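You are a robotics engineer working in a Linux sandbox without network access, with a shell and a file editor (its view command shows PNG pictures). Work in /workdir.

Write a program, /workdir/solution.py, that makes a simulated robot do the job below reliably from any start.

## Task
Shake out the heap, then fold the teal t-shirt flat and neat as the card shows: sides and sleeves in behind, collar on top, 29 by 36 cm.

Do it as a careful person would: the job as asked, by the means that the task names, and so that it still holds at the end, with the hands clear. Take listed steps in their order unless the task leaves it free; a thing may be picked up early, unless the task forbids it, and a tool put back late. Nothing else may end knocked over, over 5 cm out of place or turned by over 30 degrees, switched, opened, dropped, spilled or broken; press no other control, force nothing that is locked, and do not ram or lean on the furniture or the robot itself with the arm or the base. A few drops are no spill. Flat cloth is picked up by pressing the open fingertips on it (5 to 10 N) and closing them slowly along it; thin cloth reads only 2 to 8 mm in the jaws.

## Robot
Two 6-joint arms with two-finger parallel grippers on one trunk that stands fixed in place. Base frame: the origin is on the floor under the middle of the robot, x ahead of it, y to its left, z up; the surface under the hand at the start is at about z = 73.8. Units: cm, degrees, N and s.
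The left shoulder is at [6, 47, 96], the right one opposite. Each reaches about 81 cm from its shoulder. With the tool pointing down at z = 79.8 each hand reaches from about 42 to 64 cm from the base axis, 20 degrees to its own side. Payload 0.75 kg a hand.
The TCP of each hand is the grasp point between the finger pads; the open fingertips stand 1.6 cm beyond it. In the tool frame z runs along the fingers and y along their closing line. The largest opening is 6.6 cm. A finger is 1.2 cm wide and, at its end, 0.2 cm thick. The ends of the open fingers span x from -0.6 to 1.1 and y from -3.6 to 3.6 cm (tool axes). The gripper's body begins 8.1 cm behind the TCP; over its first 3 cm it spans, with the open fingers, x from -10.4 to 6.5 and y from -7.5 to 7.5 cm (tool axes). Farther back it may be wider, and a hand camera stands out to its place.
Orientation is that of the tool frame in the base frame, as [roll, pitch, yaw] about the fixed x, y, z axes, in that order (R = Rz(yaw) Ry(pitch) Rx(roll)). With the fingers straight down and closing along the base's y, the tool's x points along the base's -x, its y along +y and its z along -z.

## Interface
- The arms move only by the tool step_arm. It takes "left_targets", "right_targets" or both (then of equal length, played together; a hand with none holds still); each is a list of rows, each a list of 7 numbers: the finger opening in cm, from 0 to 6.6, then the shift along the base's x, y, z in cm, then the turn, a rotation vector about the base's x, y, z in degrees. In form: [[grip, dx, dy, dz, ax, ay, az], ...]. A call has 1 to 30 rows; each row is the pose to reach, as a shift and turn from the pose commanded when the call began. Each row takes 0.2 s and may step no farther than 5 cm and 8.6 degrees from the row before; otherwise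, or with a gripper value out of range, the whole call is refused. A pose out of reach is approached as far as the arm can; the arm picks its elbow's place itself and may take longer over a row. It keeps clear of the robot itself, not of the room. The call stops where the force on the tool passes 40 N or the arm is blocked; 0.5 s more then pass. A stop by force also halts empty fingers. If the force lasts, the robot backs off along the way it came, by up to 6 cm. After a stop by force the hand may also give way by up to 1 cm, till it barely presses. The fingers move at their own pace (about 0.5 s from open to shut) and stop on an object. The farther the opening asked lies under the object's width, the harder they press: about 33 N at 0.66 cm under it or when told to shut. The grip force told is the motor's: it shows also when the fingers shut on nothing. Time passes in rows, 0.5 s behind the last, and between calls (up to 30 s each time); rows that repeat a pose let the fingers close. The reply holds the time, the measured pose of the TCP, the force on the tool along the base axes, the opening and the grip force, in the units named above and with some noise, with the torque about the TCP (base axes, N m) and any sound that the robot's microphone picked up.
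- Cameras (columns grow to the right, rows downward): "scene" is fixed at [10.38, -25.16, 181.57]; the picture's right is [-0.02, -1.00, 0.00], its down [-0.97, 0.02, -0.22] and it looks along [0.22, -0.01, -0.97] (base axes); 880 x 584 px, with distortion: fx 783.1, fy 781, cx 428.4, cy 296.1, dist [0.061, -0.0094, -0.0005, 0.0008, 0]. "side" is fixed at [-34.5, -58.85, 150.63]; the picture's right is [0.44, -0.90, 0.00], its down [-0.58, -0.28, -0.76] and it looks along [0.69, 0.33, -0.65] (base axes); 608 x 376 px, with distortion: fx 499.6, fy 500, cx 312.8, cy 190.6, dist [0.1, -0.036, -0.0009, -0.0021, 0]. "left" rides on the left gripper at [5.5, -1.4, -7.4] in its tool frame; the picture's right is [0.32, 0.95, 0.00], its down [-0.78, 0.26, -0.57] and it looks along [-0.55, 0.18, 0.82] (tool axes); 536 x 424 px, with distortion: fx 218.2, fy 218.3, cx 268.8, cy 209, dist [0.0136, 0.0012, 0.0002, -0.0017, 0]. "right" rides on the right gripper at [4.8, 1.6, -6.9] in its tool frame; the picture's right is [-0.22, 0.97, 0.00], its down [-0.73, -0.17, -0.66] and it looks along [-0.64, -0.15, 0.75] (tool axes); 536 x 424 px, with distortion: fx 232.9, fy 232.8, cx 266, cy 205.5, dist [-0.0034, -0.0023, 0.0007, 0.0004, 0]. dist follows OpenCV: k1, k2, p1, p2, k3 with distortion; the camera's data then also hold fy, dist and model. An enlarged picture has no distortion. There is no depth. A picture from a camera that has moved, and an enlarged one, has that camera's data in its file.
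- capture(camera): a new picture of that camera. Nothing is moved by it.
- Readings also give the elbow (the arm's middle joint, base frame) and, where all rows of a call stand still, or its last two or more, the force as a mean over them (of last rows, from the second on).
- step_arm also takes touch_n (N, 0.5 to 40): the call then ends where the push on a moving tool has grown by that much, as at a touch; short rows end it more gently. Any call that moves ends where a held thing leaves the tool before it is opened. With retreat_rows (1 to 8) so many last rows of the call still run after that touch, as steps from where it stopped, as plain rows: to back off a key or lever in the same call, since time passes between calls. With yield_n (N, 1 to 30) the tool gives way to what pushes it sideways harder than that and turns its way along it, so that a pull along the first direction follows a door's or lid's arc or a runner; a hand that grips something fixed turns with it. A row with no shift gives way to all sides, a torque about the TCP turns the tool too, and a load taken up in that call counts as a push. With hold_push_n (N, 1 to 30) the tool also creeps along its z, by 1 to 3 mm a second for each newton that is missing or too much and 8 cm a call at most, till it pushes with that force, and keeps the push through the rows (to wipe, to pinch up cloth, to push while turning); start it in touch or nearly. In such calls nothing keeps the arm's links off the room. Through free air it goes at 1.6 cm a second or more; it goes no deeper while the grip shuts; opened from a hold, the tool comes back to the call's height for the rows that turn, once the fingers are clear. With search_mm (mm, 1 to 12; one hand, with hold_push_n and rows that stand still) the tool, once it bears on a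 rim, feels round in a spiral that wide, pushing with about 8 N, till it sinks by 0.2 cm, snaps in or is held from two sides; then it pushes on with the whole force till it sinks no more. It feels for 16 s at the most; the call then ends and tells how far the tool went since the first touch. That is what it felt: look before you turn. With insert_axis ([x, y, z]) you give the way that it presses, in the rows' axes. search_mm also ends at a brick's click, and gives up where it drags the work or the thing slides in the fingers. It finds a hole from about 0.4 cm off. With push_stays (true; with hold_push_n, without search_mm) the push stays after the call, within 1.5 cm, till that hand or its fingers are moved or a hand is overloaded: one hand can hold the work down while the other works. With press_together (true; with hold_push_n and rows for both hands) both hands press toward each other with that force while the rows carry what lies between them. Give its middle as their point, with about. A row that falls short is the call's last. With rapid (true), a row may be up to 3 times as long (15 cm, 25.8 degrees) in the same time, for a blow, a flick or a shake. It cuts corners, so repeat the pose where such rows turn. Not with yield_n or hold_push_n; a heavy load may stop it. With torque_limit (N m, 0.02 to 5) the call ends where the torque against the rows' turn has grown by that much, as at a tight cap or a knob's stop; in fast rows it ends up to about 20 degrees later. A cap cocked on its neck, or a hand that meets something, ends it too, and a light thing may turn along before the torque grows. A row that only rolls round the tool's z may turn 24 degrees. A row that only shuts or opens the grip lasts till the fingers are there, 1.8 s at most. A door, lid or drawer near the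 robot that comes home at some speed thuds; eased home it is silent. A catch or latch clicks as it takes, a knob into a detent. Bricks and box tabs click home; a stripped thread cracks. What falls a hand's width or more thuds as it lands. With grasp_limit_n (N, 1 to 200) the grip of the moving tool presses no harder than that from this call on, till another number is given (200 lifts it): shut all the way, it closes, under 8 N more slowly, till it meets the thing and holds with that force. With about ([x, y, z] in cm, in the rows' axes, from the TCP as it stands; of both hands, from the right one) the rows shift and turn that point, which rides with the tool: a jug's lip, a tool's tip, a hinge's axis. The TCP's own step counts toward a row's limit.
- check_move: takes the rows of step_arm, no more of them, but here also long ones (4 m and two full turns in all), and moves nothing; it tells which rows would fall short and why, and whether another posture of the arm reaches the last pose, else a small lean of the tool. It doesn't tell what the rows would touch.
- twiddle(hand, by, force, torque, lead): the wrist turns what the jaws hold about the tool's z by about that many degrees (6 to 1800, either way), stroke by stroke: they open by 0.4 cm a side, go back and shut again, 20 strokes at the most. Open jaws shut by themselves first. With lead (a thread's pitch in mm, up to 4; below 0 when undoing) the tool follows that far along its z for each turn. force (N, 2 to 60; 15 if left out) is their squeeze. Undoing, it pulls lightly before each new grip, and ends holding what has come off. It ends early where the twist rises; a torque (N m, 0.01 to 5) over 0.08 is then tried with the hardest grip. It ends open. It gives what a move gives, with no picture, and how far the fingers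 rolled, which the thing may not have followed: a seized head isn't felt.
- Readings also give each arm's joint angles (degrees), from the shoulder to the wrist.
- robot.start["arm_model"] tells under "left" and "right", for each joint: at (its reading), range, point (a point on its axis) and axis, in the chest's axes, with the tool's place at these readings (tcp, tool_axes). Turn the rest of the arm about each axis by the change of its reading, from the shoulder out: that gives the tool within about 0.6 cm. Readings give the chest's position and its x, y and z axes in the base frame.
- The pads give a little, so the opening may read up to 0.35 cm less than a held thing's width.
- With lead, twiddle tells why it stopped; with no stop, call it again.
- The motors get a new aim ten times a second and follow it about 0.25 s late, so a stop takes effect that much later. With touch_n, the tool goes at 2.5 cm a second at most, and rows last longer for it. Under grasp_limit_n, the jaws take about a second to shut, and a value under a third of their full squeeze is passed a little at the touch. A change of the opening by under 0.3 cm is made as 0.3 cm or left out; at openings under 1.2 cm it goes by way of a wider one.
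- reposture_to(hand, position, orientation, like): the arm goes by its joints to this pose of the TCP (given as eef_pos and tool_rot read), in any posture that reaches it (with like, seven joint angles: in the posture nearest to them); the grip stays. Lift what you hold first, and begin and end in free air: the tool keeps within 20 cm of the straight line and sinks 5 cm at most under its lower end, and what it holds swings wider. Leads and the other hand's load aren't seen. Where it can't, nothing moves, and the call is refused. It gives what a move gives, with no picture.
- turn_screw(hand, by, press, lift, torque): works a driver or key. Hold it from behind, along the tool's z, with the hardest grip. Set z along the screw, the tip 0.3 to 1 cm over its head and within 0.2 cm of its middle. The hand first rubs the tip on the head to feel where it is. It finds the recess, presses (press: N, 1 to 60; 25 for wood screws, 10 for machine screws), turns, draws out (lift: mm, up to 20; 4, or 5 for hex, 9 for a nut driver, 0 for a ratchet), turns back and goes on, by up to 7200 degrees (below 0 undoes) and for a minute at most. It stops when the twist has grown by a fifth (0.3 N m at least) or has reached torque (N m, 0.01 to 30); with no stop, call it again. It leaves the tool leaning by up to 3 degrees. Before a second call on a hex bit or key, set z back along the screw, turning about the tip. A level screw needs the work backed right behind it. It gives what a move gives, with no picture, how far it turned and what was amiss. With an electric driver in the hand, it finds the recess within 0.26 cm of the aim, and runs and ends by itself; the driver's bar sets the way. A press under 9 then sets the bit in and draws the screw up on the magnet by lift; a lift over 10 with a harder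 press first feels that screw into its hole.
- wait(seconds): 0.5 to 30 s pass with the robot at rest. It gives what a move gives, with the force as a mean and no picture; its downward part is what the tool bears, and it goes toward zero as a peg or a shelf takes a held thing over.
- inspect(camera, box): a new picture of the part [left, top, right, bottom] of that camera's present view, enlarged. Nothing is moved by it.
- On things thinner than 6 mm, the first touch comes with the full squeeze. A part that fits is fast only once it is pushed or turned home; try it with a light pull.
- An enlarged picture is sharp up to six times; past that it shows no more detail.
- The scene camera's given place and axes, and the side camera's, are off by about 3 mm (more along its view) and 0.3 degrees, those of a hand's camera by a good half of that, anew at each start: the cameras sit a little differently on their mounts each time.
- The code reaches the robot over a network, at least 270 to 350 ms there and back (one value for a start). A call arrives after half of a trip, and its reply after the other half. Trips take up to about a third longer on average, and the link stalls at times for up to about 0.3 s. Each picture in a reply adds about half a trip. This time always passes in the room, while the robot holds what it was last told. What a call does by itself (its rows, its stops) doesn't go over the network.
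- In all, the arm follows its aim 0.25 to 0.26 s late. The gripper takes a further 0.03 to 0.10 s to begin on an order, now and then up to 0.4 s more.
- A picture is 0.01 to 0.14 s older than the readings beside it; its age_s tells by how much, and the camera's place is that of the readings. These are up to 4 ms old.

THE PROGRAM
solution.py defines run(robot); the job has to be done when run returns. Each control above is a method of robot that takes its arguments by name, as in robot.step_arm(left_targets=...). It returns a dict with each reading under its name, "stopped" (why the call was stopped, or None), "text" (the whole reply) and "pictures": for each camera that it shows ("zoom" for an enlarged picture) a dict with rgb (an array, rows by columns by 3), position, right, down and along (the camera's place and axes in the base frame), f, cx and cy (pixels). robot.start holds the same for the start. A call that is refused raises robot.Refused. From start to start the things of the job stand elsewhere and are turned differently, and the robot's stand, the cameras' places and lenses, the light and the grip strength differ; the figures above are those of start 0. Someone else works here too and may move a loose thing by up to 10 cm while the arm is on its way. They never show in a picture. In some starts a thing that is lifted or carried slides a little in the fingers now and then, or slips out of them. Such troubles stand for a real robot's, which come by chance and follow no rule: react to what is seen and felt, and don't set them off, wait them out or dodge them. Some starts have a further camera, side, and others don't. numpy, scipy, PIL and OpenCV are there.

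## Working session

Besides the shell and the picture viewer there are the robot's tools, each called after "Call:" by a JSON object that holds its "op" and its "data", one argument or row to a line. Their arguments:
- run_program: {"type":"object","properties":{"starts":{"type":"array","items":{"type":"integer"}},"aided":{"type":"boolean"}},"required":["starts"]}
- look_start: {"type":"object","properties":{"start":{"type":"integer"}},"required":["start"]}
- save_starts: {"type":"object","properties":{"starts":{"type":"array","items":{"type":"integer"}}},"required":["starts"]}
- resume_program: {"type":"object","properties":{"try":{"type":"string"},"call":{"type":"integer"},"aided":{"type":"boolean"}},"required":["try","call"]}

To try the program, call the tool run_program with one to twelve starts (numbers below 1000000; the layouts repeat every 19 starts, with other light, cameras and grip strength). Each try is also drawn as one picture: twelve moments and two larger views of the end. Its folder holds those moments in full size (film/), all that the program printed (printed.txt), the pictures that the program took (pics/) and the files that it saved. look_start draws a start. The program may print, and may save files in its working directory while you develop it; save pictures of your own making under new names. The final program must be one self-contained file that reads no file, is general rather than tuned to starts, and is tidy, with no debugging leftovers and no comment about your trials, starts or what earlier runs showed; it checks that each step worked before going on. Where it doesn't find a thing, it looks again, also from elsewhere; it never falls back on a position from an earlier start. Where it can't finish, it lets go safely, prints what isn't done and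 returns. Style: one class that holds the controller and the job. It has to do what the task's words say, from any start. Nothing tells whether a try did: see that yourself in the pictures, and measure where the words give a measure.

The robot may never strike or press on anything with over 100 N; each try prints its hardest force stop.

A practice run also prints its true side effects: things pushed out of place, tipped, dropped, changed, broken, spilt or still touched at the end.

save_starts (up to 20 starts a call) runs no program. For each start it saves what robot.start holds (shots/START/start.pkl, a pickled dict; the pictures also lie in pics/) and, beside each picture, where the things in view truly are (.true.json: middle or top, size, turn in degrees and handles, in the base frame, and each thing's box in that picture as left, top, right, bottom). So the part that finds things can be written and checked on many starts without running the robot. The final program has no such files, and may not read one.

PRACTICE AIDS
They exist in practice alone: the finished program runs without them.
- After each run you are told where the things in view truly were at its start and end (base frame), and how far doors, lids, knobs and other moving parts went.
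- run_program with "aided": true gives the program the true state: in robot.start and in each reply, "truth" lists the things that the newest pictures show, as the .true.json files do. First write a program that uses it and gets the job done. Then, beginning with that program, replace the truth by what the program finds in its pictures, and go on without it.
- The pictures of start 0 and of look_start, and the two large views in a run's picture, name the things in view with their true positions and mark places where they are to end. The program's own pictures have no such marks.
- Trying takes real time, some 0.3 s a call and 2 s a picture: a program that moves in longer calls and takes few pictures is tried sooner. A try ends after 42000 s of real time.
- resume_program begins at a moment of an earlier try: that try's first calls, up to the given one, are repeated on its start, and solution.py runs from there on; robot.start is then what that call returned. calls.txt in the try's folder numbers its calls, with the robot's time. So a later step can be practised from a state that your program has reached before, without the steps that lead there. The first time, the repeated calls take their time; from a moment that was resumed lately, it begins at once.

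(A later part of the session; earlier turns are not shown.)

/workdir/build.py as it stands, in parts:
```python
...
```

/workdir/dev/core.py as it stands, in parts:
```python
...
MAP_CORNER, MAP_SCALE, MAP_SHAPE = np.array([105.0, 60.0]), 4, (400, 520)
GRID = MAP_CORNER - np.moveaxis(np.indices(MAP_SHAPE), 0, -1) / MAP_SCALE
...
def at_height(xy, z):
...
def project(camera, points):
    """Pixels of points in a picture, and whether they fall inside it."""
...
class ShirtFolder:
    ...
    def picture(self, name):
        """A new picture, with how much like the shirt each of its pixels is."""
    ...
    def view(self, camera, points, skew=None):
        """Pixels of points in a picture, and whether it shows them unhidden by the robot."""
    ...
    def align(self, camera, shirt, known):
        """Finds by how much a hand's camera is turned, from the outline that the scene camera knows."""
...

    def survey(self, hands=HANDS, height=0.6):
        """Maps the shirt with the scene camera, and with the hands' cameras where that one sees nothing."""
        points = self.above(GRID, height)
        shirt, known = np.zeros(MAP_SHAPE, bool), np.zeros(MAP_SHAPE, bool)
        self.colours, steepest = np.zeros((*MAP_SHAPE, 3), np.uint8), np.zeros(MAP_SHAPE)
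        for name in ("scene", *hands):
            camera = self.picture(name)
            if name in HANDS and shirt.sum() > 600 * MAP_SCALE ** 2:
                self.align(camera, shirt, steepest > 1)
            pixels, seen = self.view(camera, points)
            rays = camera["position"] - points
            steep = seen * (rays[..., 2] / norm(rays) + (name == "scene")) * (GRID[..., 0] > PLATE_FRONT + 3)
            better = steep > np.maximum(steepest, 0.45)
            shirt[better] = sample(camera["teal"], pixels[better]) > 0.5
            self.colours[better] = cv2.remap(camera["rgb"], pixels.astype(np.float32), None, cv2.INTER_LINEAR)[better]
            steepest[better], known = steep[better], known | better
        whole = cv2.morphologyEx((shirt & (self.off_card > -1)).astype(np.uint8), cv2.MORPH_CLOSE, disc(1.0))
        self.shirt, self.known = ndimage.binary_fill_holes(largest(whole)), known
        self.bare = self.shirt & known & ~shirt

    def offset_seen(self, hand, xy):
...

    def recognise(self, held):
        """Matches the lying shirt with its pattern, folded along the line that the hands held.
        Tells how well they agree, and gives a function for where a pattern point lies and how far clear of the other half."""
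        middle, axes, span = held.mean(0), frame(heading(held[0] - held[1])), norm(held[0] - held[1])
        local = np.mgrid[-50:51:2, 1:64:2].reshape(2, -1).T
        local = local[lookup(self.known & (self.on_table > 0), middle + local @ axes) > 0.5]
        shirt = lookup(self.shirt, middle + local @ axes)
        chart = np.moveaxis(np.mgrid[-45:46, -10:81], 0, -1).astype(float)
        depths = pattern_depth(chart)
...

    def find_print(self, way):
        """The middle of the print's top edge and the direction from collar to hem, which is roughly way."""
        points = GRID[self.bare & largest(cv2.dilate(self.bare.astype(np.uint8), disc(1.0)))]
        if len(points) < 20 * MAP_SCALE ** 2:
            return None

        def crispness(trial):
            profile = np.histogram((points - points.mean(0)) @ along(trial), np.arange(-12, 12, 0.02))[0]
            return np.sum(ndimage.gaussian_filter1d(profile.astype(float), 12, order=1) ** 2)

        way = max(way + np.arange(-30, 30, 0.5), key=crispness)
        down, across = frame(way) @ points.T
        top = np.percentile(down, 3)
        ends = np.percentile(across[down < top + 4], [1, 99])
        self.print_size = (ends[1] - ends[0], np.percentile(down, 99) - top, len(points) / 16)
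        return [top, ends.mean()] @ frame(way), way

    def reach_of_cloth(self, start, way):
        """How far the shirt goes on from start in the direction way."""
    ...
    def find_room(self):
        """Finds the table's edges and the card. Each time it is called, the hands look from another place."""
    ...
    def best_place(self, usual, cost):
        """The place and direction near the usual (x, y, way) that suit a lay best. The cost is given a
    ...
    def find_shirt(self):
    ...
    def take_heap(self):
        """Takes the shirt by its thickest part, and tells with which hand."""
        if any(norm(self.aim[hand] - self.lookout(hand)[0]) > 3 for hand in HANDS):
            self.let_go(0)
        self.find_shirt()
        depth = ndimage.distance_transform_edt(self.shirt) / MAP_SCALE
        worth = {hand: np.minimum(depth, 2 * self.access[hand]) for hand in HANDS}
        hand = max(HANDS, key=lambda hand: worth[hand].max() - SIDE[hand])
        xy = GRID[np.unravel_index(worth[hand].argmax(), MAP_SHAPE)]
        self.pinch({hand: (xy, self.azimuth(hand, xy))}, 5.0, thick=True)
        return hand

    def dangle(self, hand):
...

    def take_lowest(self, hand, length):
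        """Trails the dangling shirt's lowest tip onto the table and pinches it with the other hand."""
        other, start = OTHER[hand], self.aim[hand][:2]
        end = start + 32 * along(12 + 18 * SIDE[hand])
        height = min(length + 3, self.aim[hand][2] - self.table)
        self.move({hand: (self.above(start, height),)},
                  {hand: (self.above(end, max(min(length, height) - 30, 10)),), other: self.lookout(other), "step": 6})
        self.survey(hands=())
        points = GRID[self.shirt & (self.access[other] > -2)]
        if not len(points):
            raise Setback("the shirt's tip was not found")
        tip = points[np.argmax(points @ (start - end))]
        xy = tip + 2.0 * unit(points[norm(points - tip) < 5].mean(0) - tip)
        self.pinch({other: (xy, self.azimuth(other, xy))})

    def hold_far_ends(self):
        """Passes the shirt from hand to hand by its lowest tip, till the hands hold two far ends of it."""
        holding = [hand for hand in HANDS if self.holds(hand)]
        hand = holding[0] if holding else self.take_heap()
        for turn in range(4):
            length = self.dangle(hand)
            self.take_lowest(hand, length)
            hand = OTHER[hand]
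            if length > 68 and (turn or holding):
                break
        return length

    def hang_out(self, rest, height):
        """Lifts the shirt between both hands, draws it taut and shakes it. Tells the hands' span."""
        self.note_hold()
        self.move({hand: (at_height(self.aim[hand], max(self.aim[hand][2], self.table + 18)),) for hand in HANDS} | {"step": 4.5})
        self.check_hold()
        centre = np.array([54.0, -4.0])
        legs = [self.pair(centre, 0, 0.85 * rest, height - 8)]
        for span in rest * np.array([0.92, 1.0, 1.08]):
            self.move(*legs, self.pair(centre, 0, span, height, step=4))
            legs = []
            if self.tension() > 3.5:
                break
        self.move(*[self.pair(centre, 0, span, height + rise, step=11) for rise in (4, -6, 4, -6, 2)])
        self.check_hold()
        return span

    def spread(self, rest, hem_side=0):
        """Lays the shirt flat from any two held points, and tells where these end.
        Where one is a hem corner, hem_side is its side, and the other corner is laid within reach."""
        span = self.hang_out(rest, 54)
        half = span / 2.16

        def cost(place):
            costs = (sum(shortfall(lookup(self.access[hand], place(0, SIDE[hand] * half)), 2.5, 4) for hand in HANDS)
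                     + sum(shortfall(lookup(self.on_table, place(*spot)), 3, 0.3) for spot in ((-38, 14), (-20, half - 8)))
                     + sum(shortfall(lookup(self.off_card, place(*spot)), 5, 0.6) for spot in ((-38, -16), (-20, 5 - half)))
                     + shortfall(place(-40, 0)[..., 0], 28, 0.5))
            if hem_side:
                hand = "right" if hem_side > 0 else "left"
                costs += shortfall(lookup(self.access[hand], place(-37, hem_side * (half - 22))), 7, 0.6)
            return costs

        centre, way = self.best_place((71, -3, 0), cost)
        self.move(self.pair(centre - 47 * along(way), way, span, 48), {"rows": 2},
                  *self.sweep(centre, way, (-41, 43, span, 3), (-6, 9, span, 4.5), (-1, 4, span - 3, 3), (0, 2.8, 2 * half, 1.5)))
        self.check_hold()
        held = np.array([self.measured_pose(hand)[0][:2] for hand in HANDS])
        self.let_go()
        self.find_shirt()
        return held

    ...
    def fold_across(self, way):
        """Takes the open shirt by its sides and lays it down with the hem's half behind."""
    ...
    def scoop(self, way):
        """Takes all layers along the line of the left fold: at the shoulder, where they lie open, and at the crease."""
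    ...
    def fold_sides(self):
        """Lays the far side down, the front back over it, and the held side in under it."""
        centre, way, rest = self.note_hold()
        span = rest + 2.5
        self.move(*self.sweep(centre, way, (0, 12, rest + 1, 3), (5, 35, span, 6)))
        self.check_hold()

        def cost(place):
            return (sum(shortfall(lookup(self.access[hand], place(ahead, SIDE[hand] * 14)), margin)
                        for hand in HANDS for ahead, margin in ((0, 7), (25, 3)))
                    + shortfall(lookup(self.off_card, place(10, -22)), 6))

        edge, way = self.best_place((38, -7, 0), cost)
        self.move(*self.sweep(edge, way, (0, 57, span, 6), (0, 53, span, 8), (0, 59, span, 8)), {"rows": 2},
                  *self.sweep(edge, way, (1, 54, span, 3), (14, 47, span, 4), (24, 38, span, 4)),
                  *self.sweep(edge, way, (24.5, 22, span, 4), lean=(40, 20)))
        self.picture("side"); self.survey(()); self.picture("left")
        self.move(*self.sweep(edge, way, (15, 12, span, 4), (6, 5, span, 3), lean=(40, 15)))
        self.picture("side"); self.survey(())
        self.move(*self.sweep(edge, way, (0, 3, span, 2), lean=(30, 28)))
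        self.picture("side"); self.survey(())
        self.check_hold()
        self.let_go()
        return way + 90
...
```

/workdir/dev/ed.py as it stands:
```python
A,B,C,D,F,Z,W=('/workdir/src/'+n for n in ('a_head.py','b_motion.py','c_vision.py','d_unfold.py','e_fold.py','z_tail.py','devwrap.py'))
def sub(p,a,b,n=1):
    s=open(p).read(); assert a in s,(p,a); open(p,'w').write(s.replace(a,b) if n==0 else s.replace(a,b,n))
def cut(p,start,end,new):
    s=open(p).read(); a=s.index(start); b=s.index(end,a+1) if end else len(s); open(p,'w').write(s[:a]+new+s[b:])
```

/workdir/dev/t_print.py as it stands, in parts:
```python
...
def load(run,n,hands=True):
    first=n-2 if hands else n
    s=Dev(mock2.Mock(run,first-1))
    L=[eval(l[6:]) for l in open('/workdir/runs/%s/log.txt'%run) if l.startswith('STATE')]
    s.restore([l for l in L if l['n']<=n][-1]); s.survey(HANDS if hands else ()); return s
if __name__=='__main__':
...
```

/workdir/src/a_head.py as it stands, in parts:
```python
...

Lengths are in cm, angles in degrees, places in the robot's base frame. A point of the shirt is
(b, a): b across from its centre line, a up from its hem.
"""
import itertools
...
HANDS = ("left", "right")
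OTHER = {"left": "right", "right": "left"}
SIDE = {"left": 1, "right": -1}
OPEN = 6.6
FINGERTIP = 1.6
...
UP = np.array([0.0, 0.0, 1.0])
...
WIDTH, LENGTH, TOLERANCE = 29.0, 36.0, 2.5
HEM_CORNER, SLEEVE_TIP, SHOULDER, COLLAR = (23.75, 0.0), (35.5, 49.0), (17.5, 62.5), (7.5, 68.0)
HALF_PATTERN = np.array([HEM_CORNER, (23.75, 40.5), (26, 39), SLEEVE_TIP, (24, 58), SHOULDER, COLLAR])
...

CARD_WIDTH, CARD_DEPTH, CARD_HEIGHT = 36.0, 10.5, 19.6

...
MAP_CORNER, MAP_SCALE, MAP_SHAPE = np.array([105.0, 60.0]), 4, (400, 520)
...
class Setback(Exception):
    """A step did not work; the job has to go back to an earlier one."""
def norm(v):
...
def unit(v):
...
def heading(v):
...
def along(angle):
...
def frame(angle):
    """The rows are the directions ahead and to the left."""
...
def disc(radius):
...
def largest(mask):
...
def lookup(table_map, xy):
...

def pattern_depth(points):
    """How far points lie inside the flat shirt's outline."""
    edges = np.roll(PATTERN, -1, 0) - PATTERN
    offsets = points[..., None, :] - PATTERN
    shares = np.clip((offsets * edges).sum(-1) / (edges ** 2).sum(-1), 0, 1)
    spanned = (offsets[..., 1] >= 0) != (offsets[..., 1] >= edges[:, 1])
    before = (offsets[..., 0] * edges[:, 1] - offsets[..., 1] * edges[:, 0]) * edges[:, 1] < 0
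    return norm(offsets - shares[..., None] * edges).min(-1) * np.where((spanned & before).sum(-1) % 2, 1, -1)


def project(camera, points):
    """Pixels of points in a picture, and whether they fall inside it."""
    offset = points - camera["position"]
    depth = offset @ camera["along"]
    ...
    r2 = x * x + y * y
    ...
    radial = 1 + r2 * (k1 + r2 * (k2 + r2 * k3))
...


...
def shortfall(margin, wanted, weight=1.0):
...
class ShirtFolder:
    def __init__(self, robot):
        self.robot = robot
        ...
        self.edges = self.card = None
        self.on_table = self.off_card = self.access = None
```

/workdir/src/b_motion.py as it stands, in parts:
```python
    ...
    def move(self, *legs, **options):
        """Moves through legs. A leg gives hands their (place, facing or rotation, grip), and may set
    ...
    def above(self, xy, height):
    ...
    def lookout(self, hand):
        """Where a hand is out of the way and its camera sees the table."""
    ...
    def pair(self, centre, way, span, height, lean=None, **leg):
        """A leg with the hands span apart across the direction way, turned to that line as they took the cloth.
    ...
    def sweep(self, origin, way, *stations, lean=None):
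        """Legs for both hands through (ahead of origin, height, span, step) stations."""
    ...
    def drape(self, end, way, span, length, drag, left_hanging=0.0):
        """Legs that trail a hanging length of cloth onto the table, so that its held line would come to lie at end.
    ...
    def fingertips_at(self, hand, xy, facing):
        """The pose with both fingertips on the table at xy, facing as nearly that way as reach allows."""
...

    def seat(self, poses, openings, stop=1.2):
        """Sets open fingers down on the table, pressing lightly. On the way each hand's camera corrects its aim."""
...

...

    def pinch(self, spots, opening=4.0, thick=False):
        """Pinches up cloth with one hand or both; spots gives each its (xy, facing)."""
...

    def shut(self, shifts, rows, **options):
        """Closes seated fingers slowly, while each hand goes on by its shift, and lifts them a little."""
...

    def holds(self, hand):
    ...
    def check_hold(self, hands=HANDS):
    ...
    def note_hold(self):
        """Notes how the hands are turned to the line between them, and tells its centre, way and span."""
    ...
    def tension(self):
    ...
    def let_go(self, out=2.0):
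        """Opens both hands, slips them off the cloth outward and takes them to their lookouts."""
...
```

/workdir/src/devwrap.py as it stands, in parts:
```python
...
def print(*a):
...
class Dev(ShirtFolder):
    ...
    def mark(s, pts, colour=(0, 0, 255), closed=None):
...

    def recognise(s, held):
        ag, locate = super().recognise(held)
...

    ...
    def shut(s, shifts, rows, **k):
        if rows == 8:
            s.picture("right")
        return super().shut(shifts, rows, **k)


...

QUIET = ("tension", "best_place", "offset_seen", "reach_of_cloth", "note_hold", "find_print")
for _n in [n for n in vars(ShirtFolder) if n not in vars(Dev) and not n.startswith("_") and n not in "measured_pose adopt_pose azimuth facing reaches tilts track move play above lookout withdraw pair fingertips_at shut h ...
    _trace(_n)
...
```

```bash
cd /workdir && python3 sheet.py view/a.png 4 440 runs/028_start0/dbg_037.jpg runs/028_start12/dbg_037.jpg runs/028_start13/dbg_037.jpg runs/028_start15/dbg_037.jpg runs/028_start17/dbg_038.jpg runs/028_start3/dbg_038.jpg runs/028_start35/dbg_037.jpg runs/028_start9/dbg_046.jpg; for s in 0 1 2 3 5 7 9 12 13 15 17 35; do echo "== $s"; grep -e '^< dangle' -e '^< recog' -e EXC -e '^< hang_out' runs/028_start$s/log.txt | head -6| cut -c1-150 | tr '\n' ' '; echo; done; cat dev/mock2.py
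```

```text
== 0
< dangle 43.0 < dangle 72.0 < hang_out 70.0 < recognise [[70.0, 25.3], [72.5, -37.9]] 0.942 [[43.2, -19.6, -2.5], [63.9, -47.1, 11.0]] < hang_out 75.48 < recognise [[72.7, 29.8], [65.1, -39.8]] 0.907 [[26.6, -13.2, 12.6], [64.1, -42.2, 5.0]] 
== 1
< dangle 52.5 < dangle 79.0 < hang_out 82.08 EXC Setback('stopped in row 8 (right hand): the held thing left the tool; the commanded pose is now the measured one') ['hold_hem', 'spread', 'move',  
== 2
< dangle 38.0 EXC Setback('the left hand has no cloth in it') ['hold_hem', 'hold_far_ends', 'dangle', 'check_hold'] 
== 3
< dangle 36.5 < dangle 73.0 < hang_out 76.68 < recognise [[70.3, 31.1], [70.5, -38.8]] 0.944 [[23.1, 23.0, 32.3], [21.8, -25.1, 32.1]] < hang_out 77.64 < recognise [[73.5, 34.1], [67.7, -37.8]] 0.81 [[30.4, -9.4, 6.3], [67.0, -39.4, 5.0]] 
== 5
< dangle 66.5 < dangle 80.0 EXC Setback('the right hand has no cloth in it') ['hold_hem', 'spread', 'hang_out', 'check_hold'] 
== 7
< dangle 58.5 < dangle 82.0 EXC Setback('the right hand has no cloth in it') ['hold_hem', 'spread', 'hang_out', 'check_hold'] 
== 9
< dangle 45.0 < dangle 66.5 < dangle 73.5 < hang_out 77.22 < recognise [[69.7, 31.8], [69.5, -38.0]] 0.841 [[69.3, 32.5, 5.0], [32.6, 4.1, 1.3]] < hang_out 46.98 
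== 12
< dangle 32.5 < dangle 84.0 < hang_out 82.08 < recognise [[68.2, 40.6], [70.6, -34.6]] 0.948 [[38.6, -0.4, -10.5], [70.2, -36.0, 5.0]] < hang_out 75.48 < recognise [[73.1, 36.0], [70.6, -33.9]] 0.722 [[32.9, -7.0, 4.5], [70.2, -35.2, 5.0]] 
== 13
< dangle 52.0 < dangle 74.5 < hang_out 78.3 < recognise [[69.4, 30.7], [69.8, -41.0]] 0.833 [[68.5, 32.6, 5.0], [30.2, 4.8, 5.4]] EXC Setback('the right hand has no cloth in it') ['lay_open', 'hang_out', 'check_hold'] 
== 15
< dangle 35.0 < dangle 73.5 < hang_out 77.22 < recognise [[70.5, 28.8], [70.8, -41.6]] 0.965 [[40.4, -13.6, -5.5], [67.6, -47.6, 5.0]] < hang_out 75.48 < recognise [[72.5, 29.8], [65.0, -39.5]] 0.79 [[31.5, -6.6, -1.6], [64.1, -40.9, 5.0]] 
== 17
< dangle 39.0 < dangle 71.5 < hang_out 75.06 < recognise [[69.6, 31.5], [69.8, -36.0]] 0.938 [[21.2, 22.8, 35.1], [19.1, -25.6, 35.1]] < hang_out 46.98 EXC Setback('stopped in row 7 (right hand): the force on the tool passed its limit at 42 N (the readings are from after the stop); the commanded pose  
== 35
< dangle 36.5 < dangle 71.5 < hang_out 75.06 < recognise [[71.4, 32.2], [74.1, -36.4]] 0.932 [[41.2, -18.9, 7.0], [66.1, -43.3, 8.7]] EXC Setback('stopped in row 5 (right hand): the held thing left the tool; the commanded pose is now the measured one') ['hold_hem', 'spread', 'hang_ou 
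"""kinematic dry run: mock2.py START | mock2.py RUN CALL (pictures replayed from that run, from that call on)"""
import sys, json, glob, re, pickle, os, runpy, numpy as np, cv2
sys.path.insert(0,'/workdir/dev')
import lib
from scipy.spatial.transform import Rotation as Rot
def cap(f):
    rd,truth,st,cam=pickle.load(open(f,'rb')); cam['rgb']=cv2.imdecode(cam['rgb'],1)[...,::-1].copy(); return rd,truth,st,cam
class Mock:
    class Refused(Exception): pass
    def __init__(s,run,call=0):
        s.st=pickle.load(open('/workdir/shots/%d/start.pkl'%(int(run.split('start')[-1])%38),'rb')); s.pics=s.st['pictures']
        s.caps=[f for f in sorted(glob.glob('/workdir/runs/%s/cap_*.pkl'%run)) if int(f.split('cap_')[1][:3])>int(call)]
        if s.caps and int(call): s.st.update(cap(s.caps[0])[0])
        s.start=s.st; s.b=lib.Base(s)
    def step_arm(s,rapid=False,**k):
        s.st=dict(s.st,text=''); f=3 if rapid else 1
        for h in('left','right'):
            rows=k.get(h+'_targets')
            if not rows: continue
            assert len(rows)<=30
            p0=np.array(s.st[h+'_eef_pos']); R0=Rot.from_euler('xyz',s.st[h+'_tool_rot'],degrees=True); pp,Rp=p0,R0
            for i,r in enumerate(rows):
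                assert 0<=r[0]<=6.6
                p=p0+r[1:4]; R=Rot.from_rotvec(r[4:],degrees=True)*R0
                assert np.linalg.norm(p-pp)<=5*f and np.degrees((R*Rp.inv()).magnitude())<=8.6*f,(h,i,r)
                q=s.b.joints(h,p,R)
                if q is None or q[1]>70 or q[1]<-104 or not 8<q[4]<126 or abs(q[5])>175 or abs(q[3])>120: print('   MOCK short',h,i,p.round(1),None if q is None else q.round())
                pp,Rp=p,R
            if 'hold_push_n' in k: p[2]=75.65
            s.st[h+'_eef_pos']=[round(float(v),2) for v in p]; s.st[h+'_tool_rot']=list(R.as_euler('xyz',degrees=True)); s.st[h+'_gripper_width']=max(r[0],.3); n=len(rows)
            q=s.b.joints(h,p,R)
            if q is not None: u=np.radians(q[1]+11.3); s.st[h+'_elbow']=list(s.b.shoulder[h]+30.6*np.array([*(np.sin(u)*lib.along(q[0])),np.cos(u)]))
        sp=np.linalg.norm(np.array(s.st['left_eef_pos'])-s.st['right_eef_pos']); s.st['right_force']=[0,10*(sp>80),0]
        s.st['clock']+=.2*n+.85
        return s.st
    def wait(s,seconds): return s.st
    def capture(s,camera):
        truth=None
        for i,f in enumerate(s.caps):
            if f.endswith(camera+'.pkl'): _,truth,_,s.pics[camera]=cap(f); s.caps=s.caps[i+1:]; break
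        return dict(text='',stopped=None,pictures={camera:s.pics[camera]},truth=[truth] if truth else None)
if __name__=='__main__':
    os.system('rm -rf /tmp/mock'); os.makedirs('/tmp/mock',exist_ok=True); os.chdir('/tmp/mock')
    runpy.run_path('/workdir/solution.py')['run'](Mock(*sys.argv[1:]))
```

View /workdir/view/a.png

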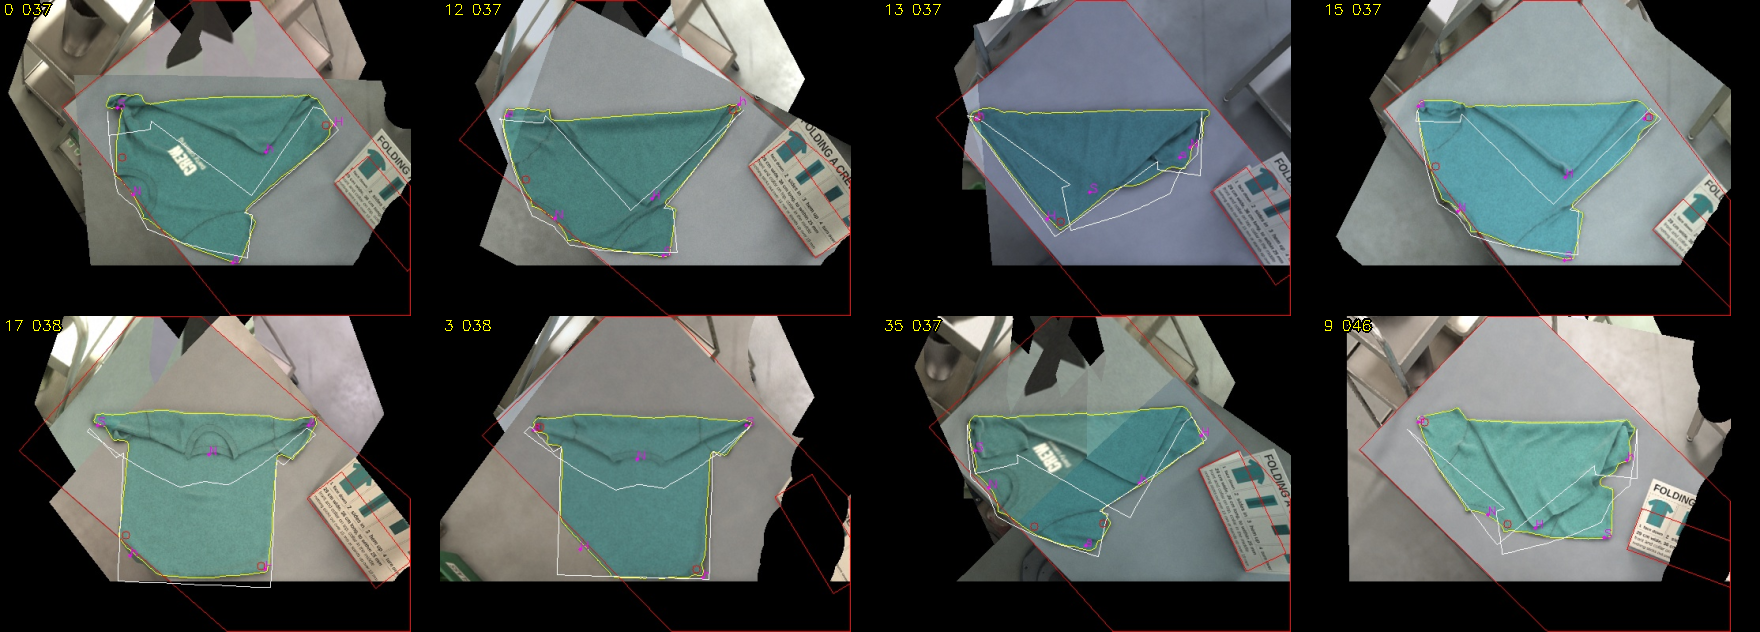

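```bash
cd /workdir && for s in 0 1 3 5 9 12 13 15 17 35; do echo "== $s"; grep -e '^< tension' -e '^> hang_out' -e '^< hang_out' runs/028_start$s/log.txt | sed 's/< tension//; s/> hang_out/\nrest/; s/< hang_out/=>/' | tr '\n' ' '; echo; done
cat > dev/t_cov.py <<'E'
import sys,pickle,numpy as np,cv2; sys.path.insert(0,'/workdir/dev')
from core import *
acc=np.zeros(MAP_SHAPE)
for k in range(38):
    st=pickle.load(open('/workdir/shots/%d/start.pkl'%k,'rb')); c=st['pictures']['scene']
    for key in ("position", "right", "down", "along"): c[key]=np.asarray(c[key],float)
    ins=project(c,at_height(GRID,74.))[1]; acc+=ins
    f=lambda y:GRID[...,0][ins&(abs(GRID[...,1]-y)<.2)].max() if (ins&(abs(GRID[...,1]-y)<.2)).any() else 0
    print(k,c['position'].round(0),[round(f(y)) for y in (25,10,-5,-30)], round(GRID[...,1][ins&(abs(GRID[...,0]-40)<.2)].max()),end=' | ')
E
python3 build.py core; python3 dev/t_cov.py
```

```text
== 0
 rest 70.0 54  2.6  4.5 => 70.0  rest 69.89 54  1.0  1.75  2.95 => 75.48  rest 43.5 70  -0.8  1.25  4.05 => 46.98 
== 1
 rest 76 54  0.45  2.45  5.3 => 82.08 
== 3
 rest 71.0 54  1.05  2.2  4.8 => 76.68  rest 71.89 54  1.4  0.8  3.05 => 77.64  rest 43.5 70  -1.55  1.2  1.95 => 46.98 
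== 5
 rest 76 54 
== 9
 rest 71.5 54  1.2  3.25  4.85 => 77.22  rest 43.5 70  -1.45  0.85  1.55 => 46.98 
== 12
 rest 76 54  1.45  1.5  2.7 => 82.08  rest 69.89 54  1.55  1.9  3.8 => 75.48  rest 43.5 70  -0.9  1.5  1.7 => 46.98 
== 13
 rest 72.5 54  0.1  1.15  2.5 => 78.3  rest 43.5 70 
== 15
 rest 71.5 54  2.4  2.8  3.6 => 77.22  rest 69.89 54  1.5  1.55  2.7 => 75.48 
== 17
 rest 69.5 54  1.4  2.8  5.65 => 75.06  rest 43.5 70  -1.65  2.05  0.9 => 46.98 
== 35
 rest 69.5 54  1.15  2.45  3.3 => 75.06  rest 69.89 54 
0 [ 10. -25. 182.] [82, 82, 82, 81] 34 | 1 [ 23. -10. 179.] [92, 105, 105, 98] 57 | 2 [  4.  -8. 173.] [78, 97, 91, 80] 35 | 3 [  9. -49. 178.] [88, 105, 105, 105] 60 | 4 [ 27.  17. 211.] [0, 98, 103, 105] 11 | 5 [  3.  -2. 175.] [62, 90, 99, 80] 37 | 6 [ -1.  -7. 176.] [90, 86, 80, 72] 36 | 7 [ 54. -14. 179.] [57, 59, 61, 64] 42 | 8 [ 11. -32. 182.] [48, 58, 68, 84] 38 | 9 [-22. -19. 209.] [105, 105, 105, 102] 51 | 10 [ 14. -14. 181.] [86, 96, 90, 79] 40 | 11 [ 18. -32. 183.] [66, 84, 101, 105] 48 | 12 [ 10.  -3. 179.] [94, 102, 94, 81] 44 | 13 [ 26.   2. 176.] [99, 103, 105, 105] 26 | 14 [-13. -27. 216.] [105, 105, 105, 105] 60 | 15 [-19.   4. 210.] [90, 105, 105, 105] 50 | 16 [  3.  -9. 174.] [105, 103, 101, 96] 40 | 17 [  9.   2. 175.] [68, 85, 100, 87] 40 | 18 [ 13. -17. 180.] [94, 91, 88, 83] 40 | 19 [  9.  -2. 176.] [63, 80, 97, 102] 32 | 20 [ -1.  -6. 174.] [97, 94, 90, 84] 40 | 21 [ 26.  -4. 177.] [102, 105, 105, 105] 37 | 22 [ 18. -12. 184.] [79, 104, 94, 77] 48 | 23 [ 13. -16. 184.] [64, 90, 88, 72] 38 | 24 [ 45.   3. 175.] [28, 40, 52, 73] 10 | 25 [ -2.  -2. 175.] [71, 100, 91, 76] 38 | 26 [ -9. -24. 213.] [104, 105, 105, 105] 60 | 27 [ 14. -33. 183.] [48, 71, 93, 105] 30 | 28 [  7.  -9. 182.] [67, 92, 94, 76] 40 | 29 [ 18.  -7. 180.] [89, 98, 105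, 105] 43 | 30 [ 20.   3. 181.] [92, 100, 105, 105] 32 | 31 [  9.  -5. 179.] [105, 99, 93, 83] 43 | 32 [  7.  -0. 179.] [64, 80, 95, 92] 38 | 33 [-11. -20. 218.] [105, 105, 105, 104] 54 | 34 [ 17.   7. 178.] [74, 82, 89, 102] 26 | 35 [ 53.   5. 172.] [32, 46, 60, 83] 16 | 36 [ 18. -16. 179.] [80, 78, 75, 70] 40 | 37 [ 36.   8. 174.] [0, 0, 92, 98] 2 | 
```

```bash
cd /workdir && cat > dev/t_col.py <<'E'
exec(open('/workdir/dev/t_print.py').read().split("if __name__")[0])
for run,n,h in (('028_start0',60,0),('028_start17',53,1),('028_start3',66,1),('028_start12',65,1),('028_start0',37,1),('028_start35',37,1),('028_start12',37,1),('028_start15',37,1),('028_start13',37,1),('028_start9',46,1),('028_start3',38,1),('028_start17',38,1)):
    s=load(run,n,h); c=s.colours.astype(float); med=np.median(c[s.shirt],0); tab=np.median(c[~s.shirt&s.known&(s.on_table>3)&(s.off_card>10)],0)
    b=c[s.bare]
    print(run,n,med,tab,'bare',len(b)//16,np.percentile(b[:,0]/med[1],[10,30,50,90]).round(2) if len(b) else '', 'red>green area',[int((s.shirt&(c[...,0]>k*med[1])).sum()/16) for k in (1.0,1.15,1.3)])
E
python3 dev/t_col.py
```

```text
028_start0 60 [ 64. 108. 102.] [123. 131. 128.] bare 62 [1.06 1.44 1.74 2.33] red>green area [58, 53, 48]
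028_start17 53 [105. 148. 136.] [156. 155. 144.] bare 107 [0.84 0.93 1.36 1.72] red>green area [69, 63, 56]
028_start3 66 [ 83. 129. 126.] [136. 133. 129.] bare 76 [0.95 1.27 1.56 1.88] red>green area [65, 59, 51]
028_start12 65 [ 74. 124. 120.] [147. 151. 152.] bare 66 [0.99 1.3  1.57 1.98] red>green area [59, 53, 46]
028_start0 37 [ 77. 130. 123.] [133. 141. 138.] bare 70 [0.89 1.23 1.48 1.95] red>green area [58, 52, 45]
028_start35 37 [ 71. 126. 125.] [117. 132. 131.] bare 99 [0.82 0.94 1.24 1.99] red>green area [61, 54, 46]
028_start12 37 [ 73. 122. 118.] [148. 152. 153.] bare 2 [0.57 0.62 0.68 0.83] red>green area [0, 0, 0]
028_start15 37 [ 91. 159. 169.] [158. 172. 174.] bare 1 [0.55 0.6  0.64 0.7 ] red>green area [0, 0, 0]
028_start13 37 [ 60. 104. 119.] [117. 124. 147.] bare 0 [0.53 0.62 0.7  0.76] red>green area [0, 0, 0]
028_start9 46 [108. 170. 160.] [165. 167. 168.] bare 1 [0.54 0.59 0.65 0.72] red>green area [0, 0, 0]
028_start3 38 [ 83. 130. 126.] [136. 134. 129.] bare 1 [0.52 0.59 0.68 0.76] red>green area [0, 0, 0]
028_start17 38 [106. 151. 139.] [159. 158. 146.] bare 1 [0.49 0.6  0.67 0.88] red>green area [0, 0, 0]
```

```bash
cd /workdir && cat > /tmp/p.py <<'E'
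import sys; sys.path.insert(0,'/workdir/dev')
from ed import *
# ---- head
sub(A,'''Lengths are in cm, angles in degrees, places in the robot's base frame. A point of the shirt is
(b, a): b across from its centre line, a up from its hem.
''','''Lengths are in cm, angles in degrees, places in the robot's base frame.
''')
cut(A,'HEM_CORNER, SLEEVE_TIP','CARD_WIDTH,','''HEM_WIDTH, SHIRT_LENGTH, SLEEVE_SPAN = 47.5, 67.0, 69.0
PRINT_TO_CREASE, HELD_LINE, HELD_ROLL = 15.4, 10.5, 4.0

''')
cut(A,'def pattern_depth','def project','')
sub(A,'''        self.on_table = self.off_card = self.access = None
''','''        self.on_table = self.off_card = self.access = None
        self.shirt = self.known = self.lettering = None
''')
# ---- vision
sub(C,'def survey(self, hands=HANDS, height=0.6):','def survey(self, names=("scene", *HANDS), height=0.6):')
sub(C,'for name in ("scene", *hands):','for name in names:')
sub(C,'''            if name in HANDS and shirt.sum() > 600 * MAP_SCALE ** 2:
                self.align(camera, shirt, steepest > 1)
            pixels, seen = self.view(camera, points)
''','''            if name in HANDS and shirt.sum() > 600 * MAP_SCALE ** 2:
                self.align(camera, shirt, steepest > 1)
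            pixels, seen = self.view(camera, points, None if "scene" in names else np.zeros(3))
''')
sub(C,'''        self.bare = self.shirt & known & ~shirt
''','''        green = np.median(self.colours[shirt, 1]) if shirt.any() else 255
        self.lettering = self.shirt & (self.colours[..., 0] > 1.1 * green)

    def look_closely(self, hand, xy):
        """Maps the shirt round xy with an empty hand's own camera."""
        azimuth = self.azimuth(hand, xy)
        self.move({hand: (at_height(self.aim[hand], max(self.aim[hand][2], self.table + 12)), None, OPEN), "step": 4},
                  {hand: (self.above(xy - 13 * along(azimuth), 15), azimuth)}, {"rows": 2})
        self.survey([hand])
''')
cut(C,'    def recognise','    def find_print','''    def corner(self, cost):
        """The place on the outline that is sharpest for its cost, and how much of its surroundings the shirt fills."""
        bare = self.known & ~self.shirt & (self.on_table > 0)
        rim = self.shirt & ndimage.binary_dilation(bare)
        if not rim.any():
            raise Setback("the shirt's outline was not found")
        filled = 1 - cv2.filter2D(bare.astype(np.float32), -1, disc(6) / disc(6).sum())[rim]
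        best = np.argmin(filled + cost(GRID[rim]))
        return GRID[rim][best], filled[best]

    def inside(self, tip):
        """Where to pinch the shirt at a place on its outline."""
        return tip + 2.8 * unit(GRID[self.shirt & (norm(GRID - tip) < 5)].mean(0) - tip)

    def rim_spot(self, xy):
        return self.inside(self.corner(lambda places: 0.04 * norm(places - xy))[0])

    def find_tip(self, hand, way):
        """The shirt's farthest point in the direction way, if it is in plain view."""
        points = GRID[self.shirt & (self.access[hand] > -2)]
        tip = points[np.argmax(points @ along(way))] if len(points) else None
        return tip if len(points) and self.known[norm(GRID - tip) < 3].all() else None

    def is_hem(self, left, right):
        """Whether the shirt lies as a flat oblong behind these two corners."""
        width = norm(left - right)
        local = np.mgrid[-6:20, -30:31].reshape(2, -1).T
        margin = np.minimum(local[:, 0], width / 2 - abs(local[:, 1]))
        wrong = lookup(self.shirt, (left + right) / 2 + local @ frame(heading(left - right) - 90)) - (margin > 0)
        return abs(width - HEM_WIDTH) < 6 and abs(wrong[abs(margin) > 2.5]).mean() < 0.05

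''')
sub(C,'''        points = GRID[self.bare & largest(cv2.dilate(self.bare.astype(np.uint8), disc(1.0)))]
        if len(points) < 20 * MAP_SCALE ** 2:''','''        points = GRID[self.lettering & largest(cv2.dilate(self.lettering.astype(np.uint8), disc(1.0)))]
        if len(points) < 30 * MAP_SCALE ** 2:''')
sub(C,'''        self.print_size = (ends[1] - ends[0], np.percentile(down, 99) - top, len(points) / 16)
''','')
# ---- motion
cut(B,'    def pinch(','    def shut(','''    def pinch(self, spots, opening=4.0):
        """Pinches up flat cloth near its outline with one hand or both; spots gives each its (xy, facing)."""
        for attempt in range(3):
            self.seat({hand: self.fingertips_at(hand, *spot) for hand, spot in spots.items()},
                      dict.fromkeys(spots, opening + 0.7 * attempt), 1.2 if self.touches else 2.0)
            self.touches += [(self.aim[hand] + FINGERTIP * self.turn[hand].apply(UP))[2] - 0.25 for hand in spots]
            self.table = float(np.median(self.touches))
            self.shut({hand: -0.3 * UP for hand in spots}, 6)
            empty = [hand for hand in spots if not self.holds(hand)]
            if len(empty) != 1 or attempt == 2:
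                break
            xy, facing = spots[empty[0]]
            self.look_closely(empty[0], xy)
            spots = {empty[0]: (self.rim_spot(xy), facing)}
        self.check_hold(spots)

    def pinch_both(self, spots):
        arms = [np.linspace(self.shoulder[hand][:2], spots[hand], 30) for hand in HANDS]
        if norm(arms[0][:, None] - arms[1]).min() < 14 or any(lookup(self.access[hand], spots[hand]) < -1 for hand in HANDS):
            raise Setback("the shirt's corners lie out of reach")
        self.pinch({hand: (spots[hand], self.azimuth(hand, spots[hand])) for hand in HANDS})

''')
# ---- unfold
sub(D,'''        self.pinch({hand: (xy, self.azimuth(hand, xy))}, 5.0, thick=True)
        return hand
''','''        self.seat({hand: self.fingertips_at(hand, xy, self.azimuth(hand, xy))}, {hand: 5.0}, 5.0)
        self.shut({hand: -0.3 * UP}, 6)
        self.check_hold([hand])
        return hand
''')
cut(D,'    def take_lowest','    def hold_far_ends','''    def take_lowest(self, hand, length):
        """Trails the dangling shirt's lowest tip onto the table and pinches it with the other hand."""
        other, start, way = OTHER[hand], self.aim[hand][:2], 12 + 18 * SIDE[hand]
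        height = min(length + 3, self.aim[hand][2] - self.table)
        self.move({hand: (self.above(start, height),)},
                  {hand: (self.above(start + 32 * along(way), max(min(length, height) - 30, 10)),),
                   other: self.lookout(other), "step": 6})
        self.survey(["scene"])
        if self.find_tip(other, way + 180) is None:
            self.look_closely(other, start)
        tip = self.find_tip(other, way + 180)
        if tip is None:
            raise Setback("the shirt's tip was not found")
        self.pinch({other: (self.inside(tip), way)})

''')
cut(D,'    def hang_out',None,'''    def hang_out(self, rest, height):
        """Lifts the shirt between both hands, draws it taut and shakes it. Tells the hands' span."""
        self.note_hold()
        self.move({hand: (at_height(self.aim[hand], max(self.aim[hand][2], self.table + 18)),) for hand in HANDS} | {"step": 4.5})
        self.check_hold()
        centre = np.array([54.0, -4.0])
        legs = [self.pair(centre, 0, min(0.85 * rest, 52), height - 8)]
        for span in rest * np.arange(0.92 if rest < 50 else 0.84, 1.1, 0.08):
            self.move(*legs, self.pair(centre, 0, span, height, step=4))
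            legs = []
            if self.tension() > 3.5:
                break
        self.move(*[self.pair(centre, 0, span, height + rise, step=11) for rise in (4, -6, 4, -6, 2)])
        self.check_hold()
        return span

    def spread(self, rest, length):
        """Lays the shirt down from two held points, flat at the end that hangs so far below them.
        Tells the direction of the lay and where the held points were left."""
        def cost(place):
            return (sum(shortfall(lookup(self.access[hand], place(0, SIDE[hand] * 23)), 3) for hand in HANDS)
                    + sum(shortfall(lookup(self.off_card, place(ahead, -25)), 5, 0.6) for ahead in (8, 16, 24)))

        edge, way = self.best_place((35, -6, 0), cost)
        span = self.hang_out(rest, length + 9)
        ends = {}
        for hand in HANDS:
            free = GRID[self.access[hand] > 4]
            ends[hand] = free[norm(free - edge - [36, SIDE[hand] * 0.44 * span] @ frame(way)).argmin()]
        self.move(*self.drape(edge + length * along(way), way, span, length, 7, length - 32),
                  *({hand: (self.above(ends[hand] + ahead * along(way), height),) for hand in HANDS} | {"step": 3}
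                    for ahead, height in ((3, 9), (0, 2.8))))
        self.check_hold()
        self.let_go(1.0)
        self.find_shirt()
        return way, ends

    def hold_hem(self):
        """Shakes the shirt out: from two far ends, then from its sleeves, till each hand can take a corner of the hem."""
        way, ends = self.spread(min(self.hold_far_ends(), 78) - 2, 45)
        for turn in range(4):
            corners = {hand: self.corner(lambda places: 0.025 * places @ along(way - 40 * SIDE[hand])) for hand in HANDS}
            if self.is_hem(corners["left"][0], corners["right"][0]):
                self.pinch_both({hand: self.inside(corners[hand][0]) for hand in HANDS})
                return
            hand = min(HANDS, key=lambda hand: corners[hand][1])
            front_down = self.lettering.sum() < 8 * MAP_SCALE ** 2
            self.pinch_both({hand: self.inside(corners[hand][0]), OTHER[hand]: self.rim_spot(ends[OTHER[hand]])})
            if turn == 3:
                raise Setback("the hem's corners did not come free")
            if turn == 0 and front_down:
                self.change_hands()
            way, ends = self.spread(SLEEVE_SPAN, 52)

    def change_hands(self):
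        """Turns the shirt round: puts the held points down where both hands reach them, and takes each with the other hand."""
        centre, way, span = self.note_hold()
        self.move({hand: (at_height(self.aim[hand], max(self.aim[hand][2], self.table + 18)),) for hand in HANDS} | {"step": 4.5},
                  *(self.pair(np.array(xy), way, span, height, step=step) for *xy, way, span, height, step in (
                      (52, -6, 10, 42, 60, 8), (45, -19, 65, 40, 62, 8), (44, -22, 78, 38, 42, 8), (43, -22, 82, 36, 21, 6),
                      (41, -6, 90, 30, 7, 4), (40, -1, 92, 27, 2.8, 2))))
        self.check_hold()
        spots = {OTHER[hand]: self.aim[hand][:2] for hand in HANDS}
        self.let_go(0.5)
        self.find_shirt()
        self.pinch_both({hand: self.rim_spot(xy + [0, 2]) for hand, xy in spots.items()})

    def lay_open(self):
        """Lays the shirt down from its hem, front up and collar near. Tells the direction from collar to hem."""
        def cost(place):
            return (sum(shortfall(lookup(self.access[hand], place(33, SIDE[hand] * 22)), 4, 2)
                        + shortfall(lookup(self.access[hand], place(47, SIDE[hand] * 23)), -3, 0.5) for hand in HANDS)
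                    + shortfall(lookup(self.on_table, place(26, 24)), 3) + shortfall(lookup(self.on_table, place(4, 16)), 0, 0.3)
                    + sum(shortfall(lookup(self.off_card, place(*spot)), 3) for spot in ((8, -23), (16, -30), (24, -30)))
                    + sum(shortfall(place(-2, aside)[..., 0], 23, 3) for aside in (-10, 10)))

        collar, way = self.best_place((26, -10, 8), cost)
        body = collar + np.mgrid[12:36, -16:17].reshape(2, -1).T @ frame(way)
        for attempt in range(4):
            span = self.hang_out(HEM_WIDTH - 4, SHIRT_LENGTH + 3)
            self.move(*self.drape(collar + SHIRT_LENGTH * along(way), way, span, SHIRT_LENGTH, 4, 29),
                      *self.sweep(collar, way, (48, 22, span, 4)))
            self.check_hold()
            self.survey(["scene"])
            lies_open, found = lookup(self.known & ~self.shirt, body).mean() < 0.1, self.find_print(way)
            if lies_open and found and abs(found[1] - way) < 12:
                self.move(*self.sweep(collar, way, (49, 13, span - 2, 4)))
                self.let_go()
                return way
            self.move(self.pair(collar + 22 * along(way), way, span, 58))
            if lies_open and not found:
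                self.change_hands()
            elif attempt:
                break
        raise Setback("the shirt did not hang open from its hem")

''')
cut(F,'        self.move(*self.sweep(edge, way, (0, 57',None,'''        self.move(*self.sweep(edge, way, (-3, 54, span, 6), (-3, 50, span, 8), (-3, 56, span, 8)), {"rows": 2},
                  *self.sweep(edge, way, (-1.5, 50.5, span, 3), (14.5, 42.5, span, 4), (25.5, 33.5, span, 4)),
                  *self.sweep(edge, way, (26, 20.5, span, 4), (15, 11, span - 0.5, 4), (8, 5, span - 1, 3), lean=(40, 15)),
                  *self.sweep(edge, way, (5, 3.5, rest + 1, 2), lean=(35, 22)))
        self.check_hold()
        self.survey(["scene"], 1.5)
        far = np.mean([12 + self.reach_of_cloth(edge + [17, aside] @ frame(way), way) for aside in (-9, 0, 9)])
        in_view = lookup(self.known, edge + np.array([[far + 7, -9], [far + 7, 9]]) @ frame(way)).min() > 0.5
        pull = np.clip(2 * (WIDTH - HELD_ROLL - 0.5 - far), 0, 8) if in_view else 3
        self.move(*self.sweep(edge, way, (5 - pull, 3, rest + 0.5, 1.5), lean=(30, 28)))
        self.let_go()
        return way + 90

    def measure(self, way):
        """The folded shirt's width and length, how far its collar is off the middle, and how far anything sticks out."""
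        self.survey(height=1.3)
        found = self.find_print(way)
        if not found:
            raise Setback("the print is not on top")
        origin, way = found
        points = GRID[self.shirt] - origin
        way = min(way + np.arange(-10, 10, 0.5), key=lambda trial: np.ptp(points @ frame(trial).T, axis=0).prod())
        down, across = frame(way) @ points.T
        levels = np.linspace(down.min() + 8, down.max() - 3, 12)
        left, right = (np.median([self.reach_of_cloth(origin + level * along(way), way + turn) for level in levels]) for turn in (90, -90))
        return np.ptp(across), np.ptp(down), (left - right) / 2, max(across.max() - left, -across.min() - right)

''')
sub(W,'''    def recognise(s, held):''','''    def corner(s, cost):
        out = super().corner(cost); s.mark([out[0]], (255, 255, 255)); print("< corner", out[0].round(1).tolist(), round(float(out[1]), 2))
        return out

    def xx(s, held):''')
cut(W,'    def xx(','    def seat(','')
sub(W,'rim_spot can_pinch','rim_spot inside pinch_both')
sub(W,'"note_hold", "find_print")','"note_hold", "find_print", "is_hem", "find_tip")')
sub(W,'''        if rows == 8:
            s.picture("right")
''','')
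E
python3 /tmp/p.py && cat > dev/s_full.py <<'E'
s.find_room()
while True:
    try:
        s.hold_hem(); s.scoop(s.fold_across(s.lay_open())); m = s.measure(s.fold_sides())
        print("END", np.round(m, 1), round(s.truth["top_z"] - s.table, 1), round(s.reading["clock"]))
        if "side" in s.robot.start["pictures"]: s.picture("side")
        break
    except Setback as e:
        import traceback
        print("SET", round(s.reading["clock"]), str(e)[:70], [f.name for f in traceback.extract_tb(e.__traceback__) if f.name not in ("f", "move", "play", "check_hold")][1:])
        s.survey(["scene"])
        if s.reading["clock"] > 130: break
E
python3 build.py dev dev/s_full.py && cat > dev/t_cor.py <<'E'
exec(open('/workdir/dev/t_print.py').read().split("if __name__")[0])
os.system('rm -f /workdir/view/c_*')
for i,(run,n) in enumerate((('028_start0',37),('028_start12',37),('028_start13',37),('028_start15',37),('028_start17',38),('028_start3',38),('028_start35',37),('028_start9',46),('028_start0',50),('028_start12',50),('028_start15',50),('028_start3',51))):
    s=load(run,n,1); way=0
    c={hand: s.corner(lambda places: 0.025 * places @ along(way - 40 * SIDE[hand])) for hand in HANDS}
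    print(run,n,[round(float(c[h][1]),2) for h in HANDS],s.is_hem(c['left'][0],c['right'][0]),s.lettering.sum()//16)
    s.mark([s.inside(min(c.values(),key=lambda v:v[1])[0])]); cv2.imwrite('/workdir/view/c_%02d.png'%i,s.im)
os.system('cd /workdir; python3 sheet.py view/a.png 4 400 view/c_*')
E
sed -i 's/s.survey(HANDS if hands else ())/s.survey(("scene",*HANDS) if hands else ["scene"])/' dev/t_print.py; python3 dev/t_cor.py
```

```text
028_start0 37 [0.59, 0.36] False 54
028_start12 37 [0.58, 0.43] False 0
028_start13 37 [0.3, 0.32] False 0
028_start15 37 [0.48, 0.47] False 0
028_start17 38 [0.51, 0.42] False 0
028_start3 38 [0.26, 0.5] False 0
028_start35 37 [0.35, 0.35] False 56
028_start9 46 [0.35, 0.31] False 0
028_start0 50 [0.32, 0.3] False 5
028_start12 50 [0.39, 0.3] False 0
028_start15 50 [0.3, 0.23] False 0
028_start3 51 [0.47, 0.3] False 0
```

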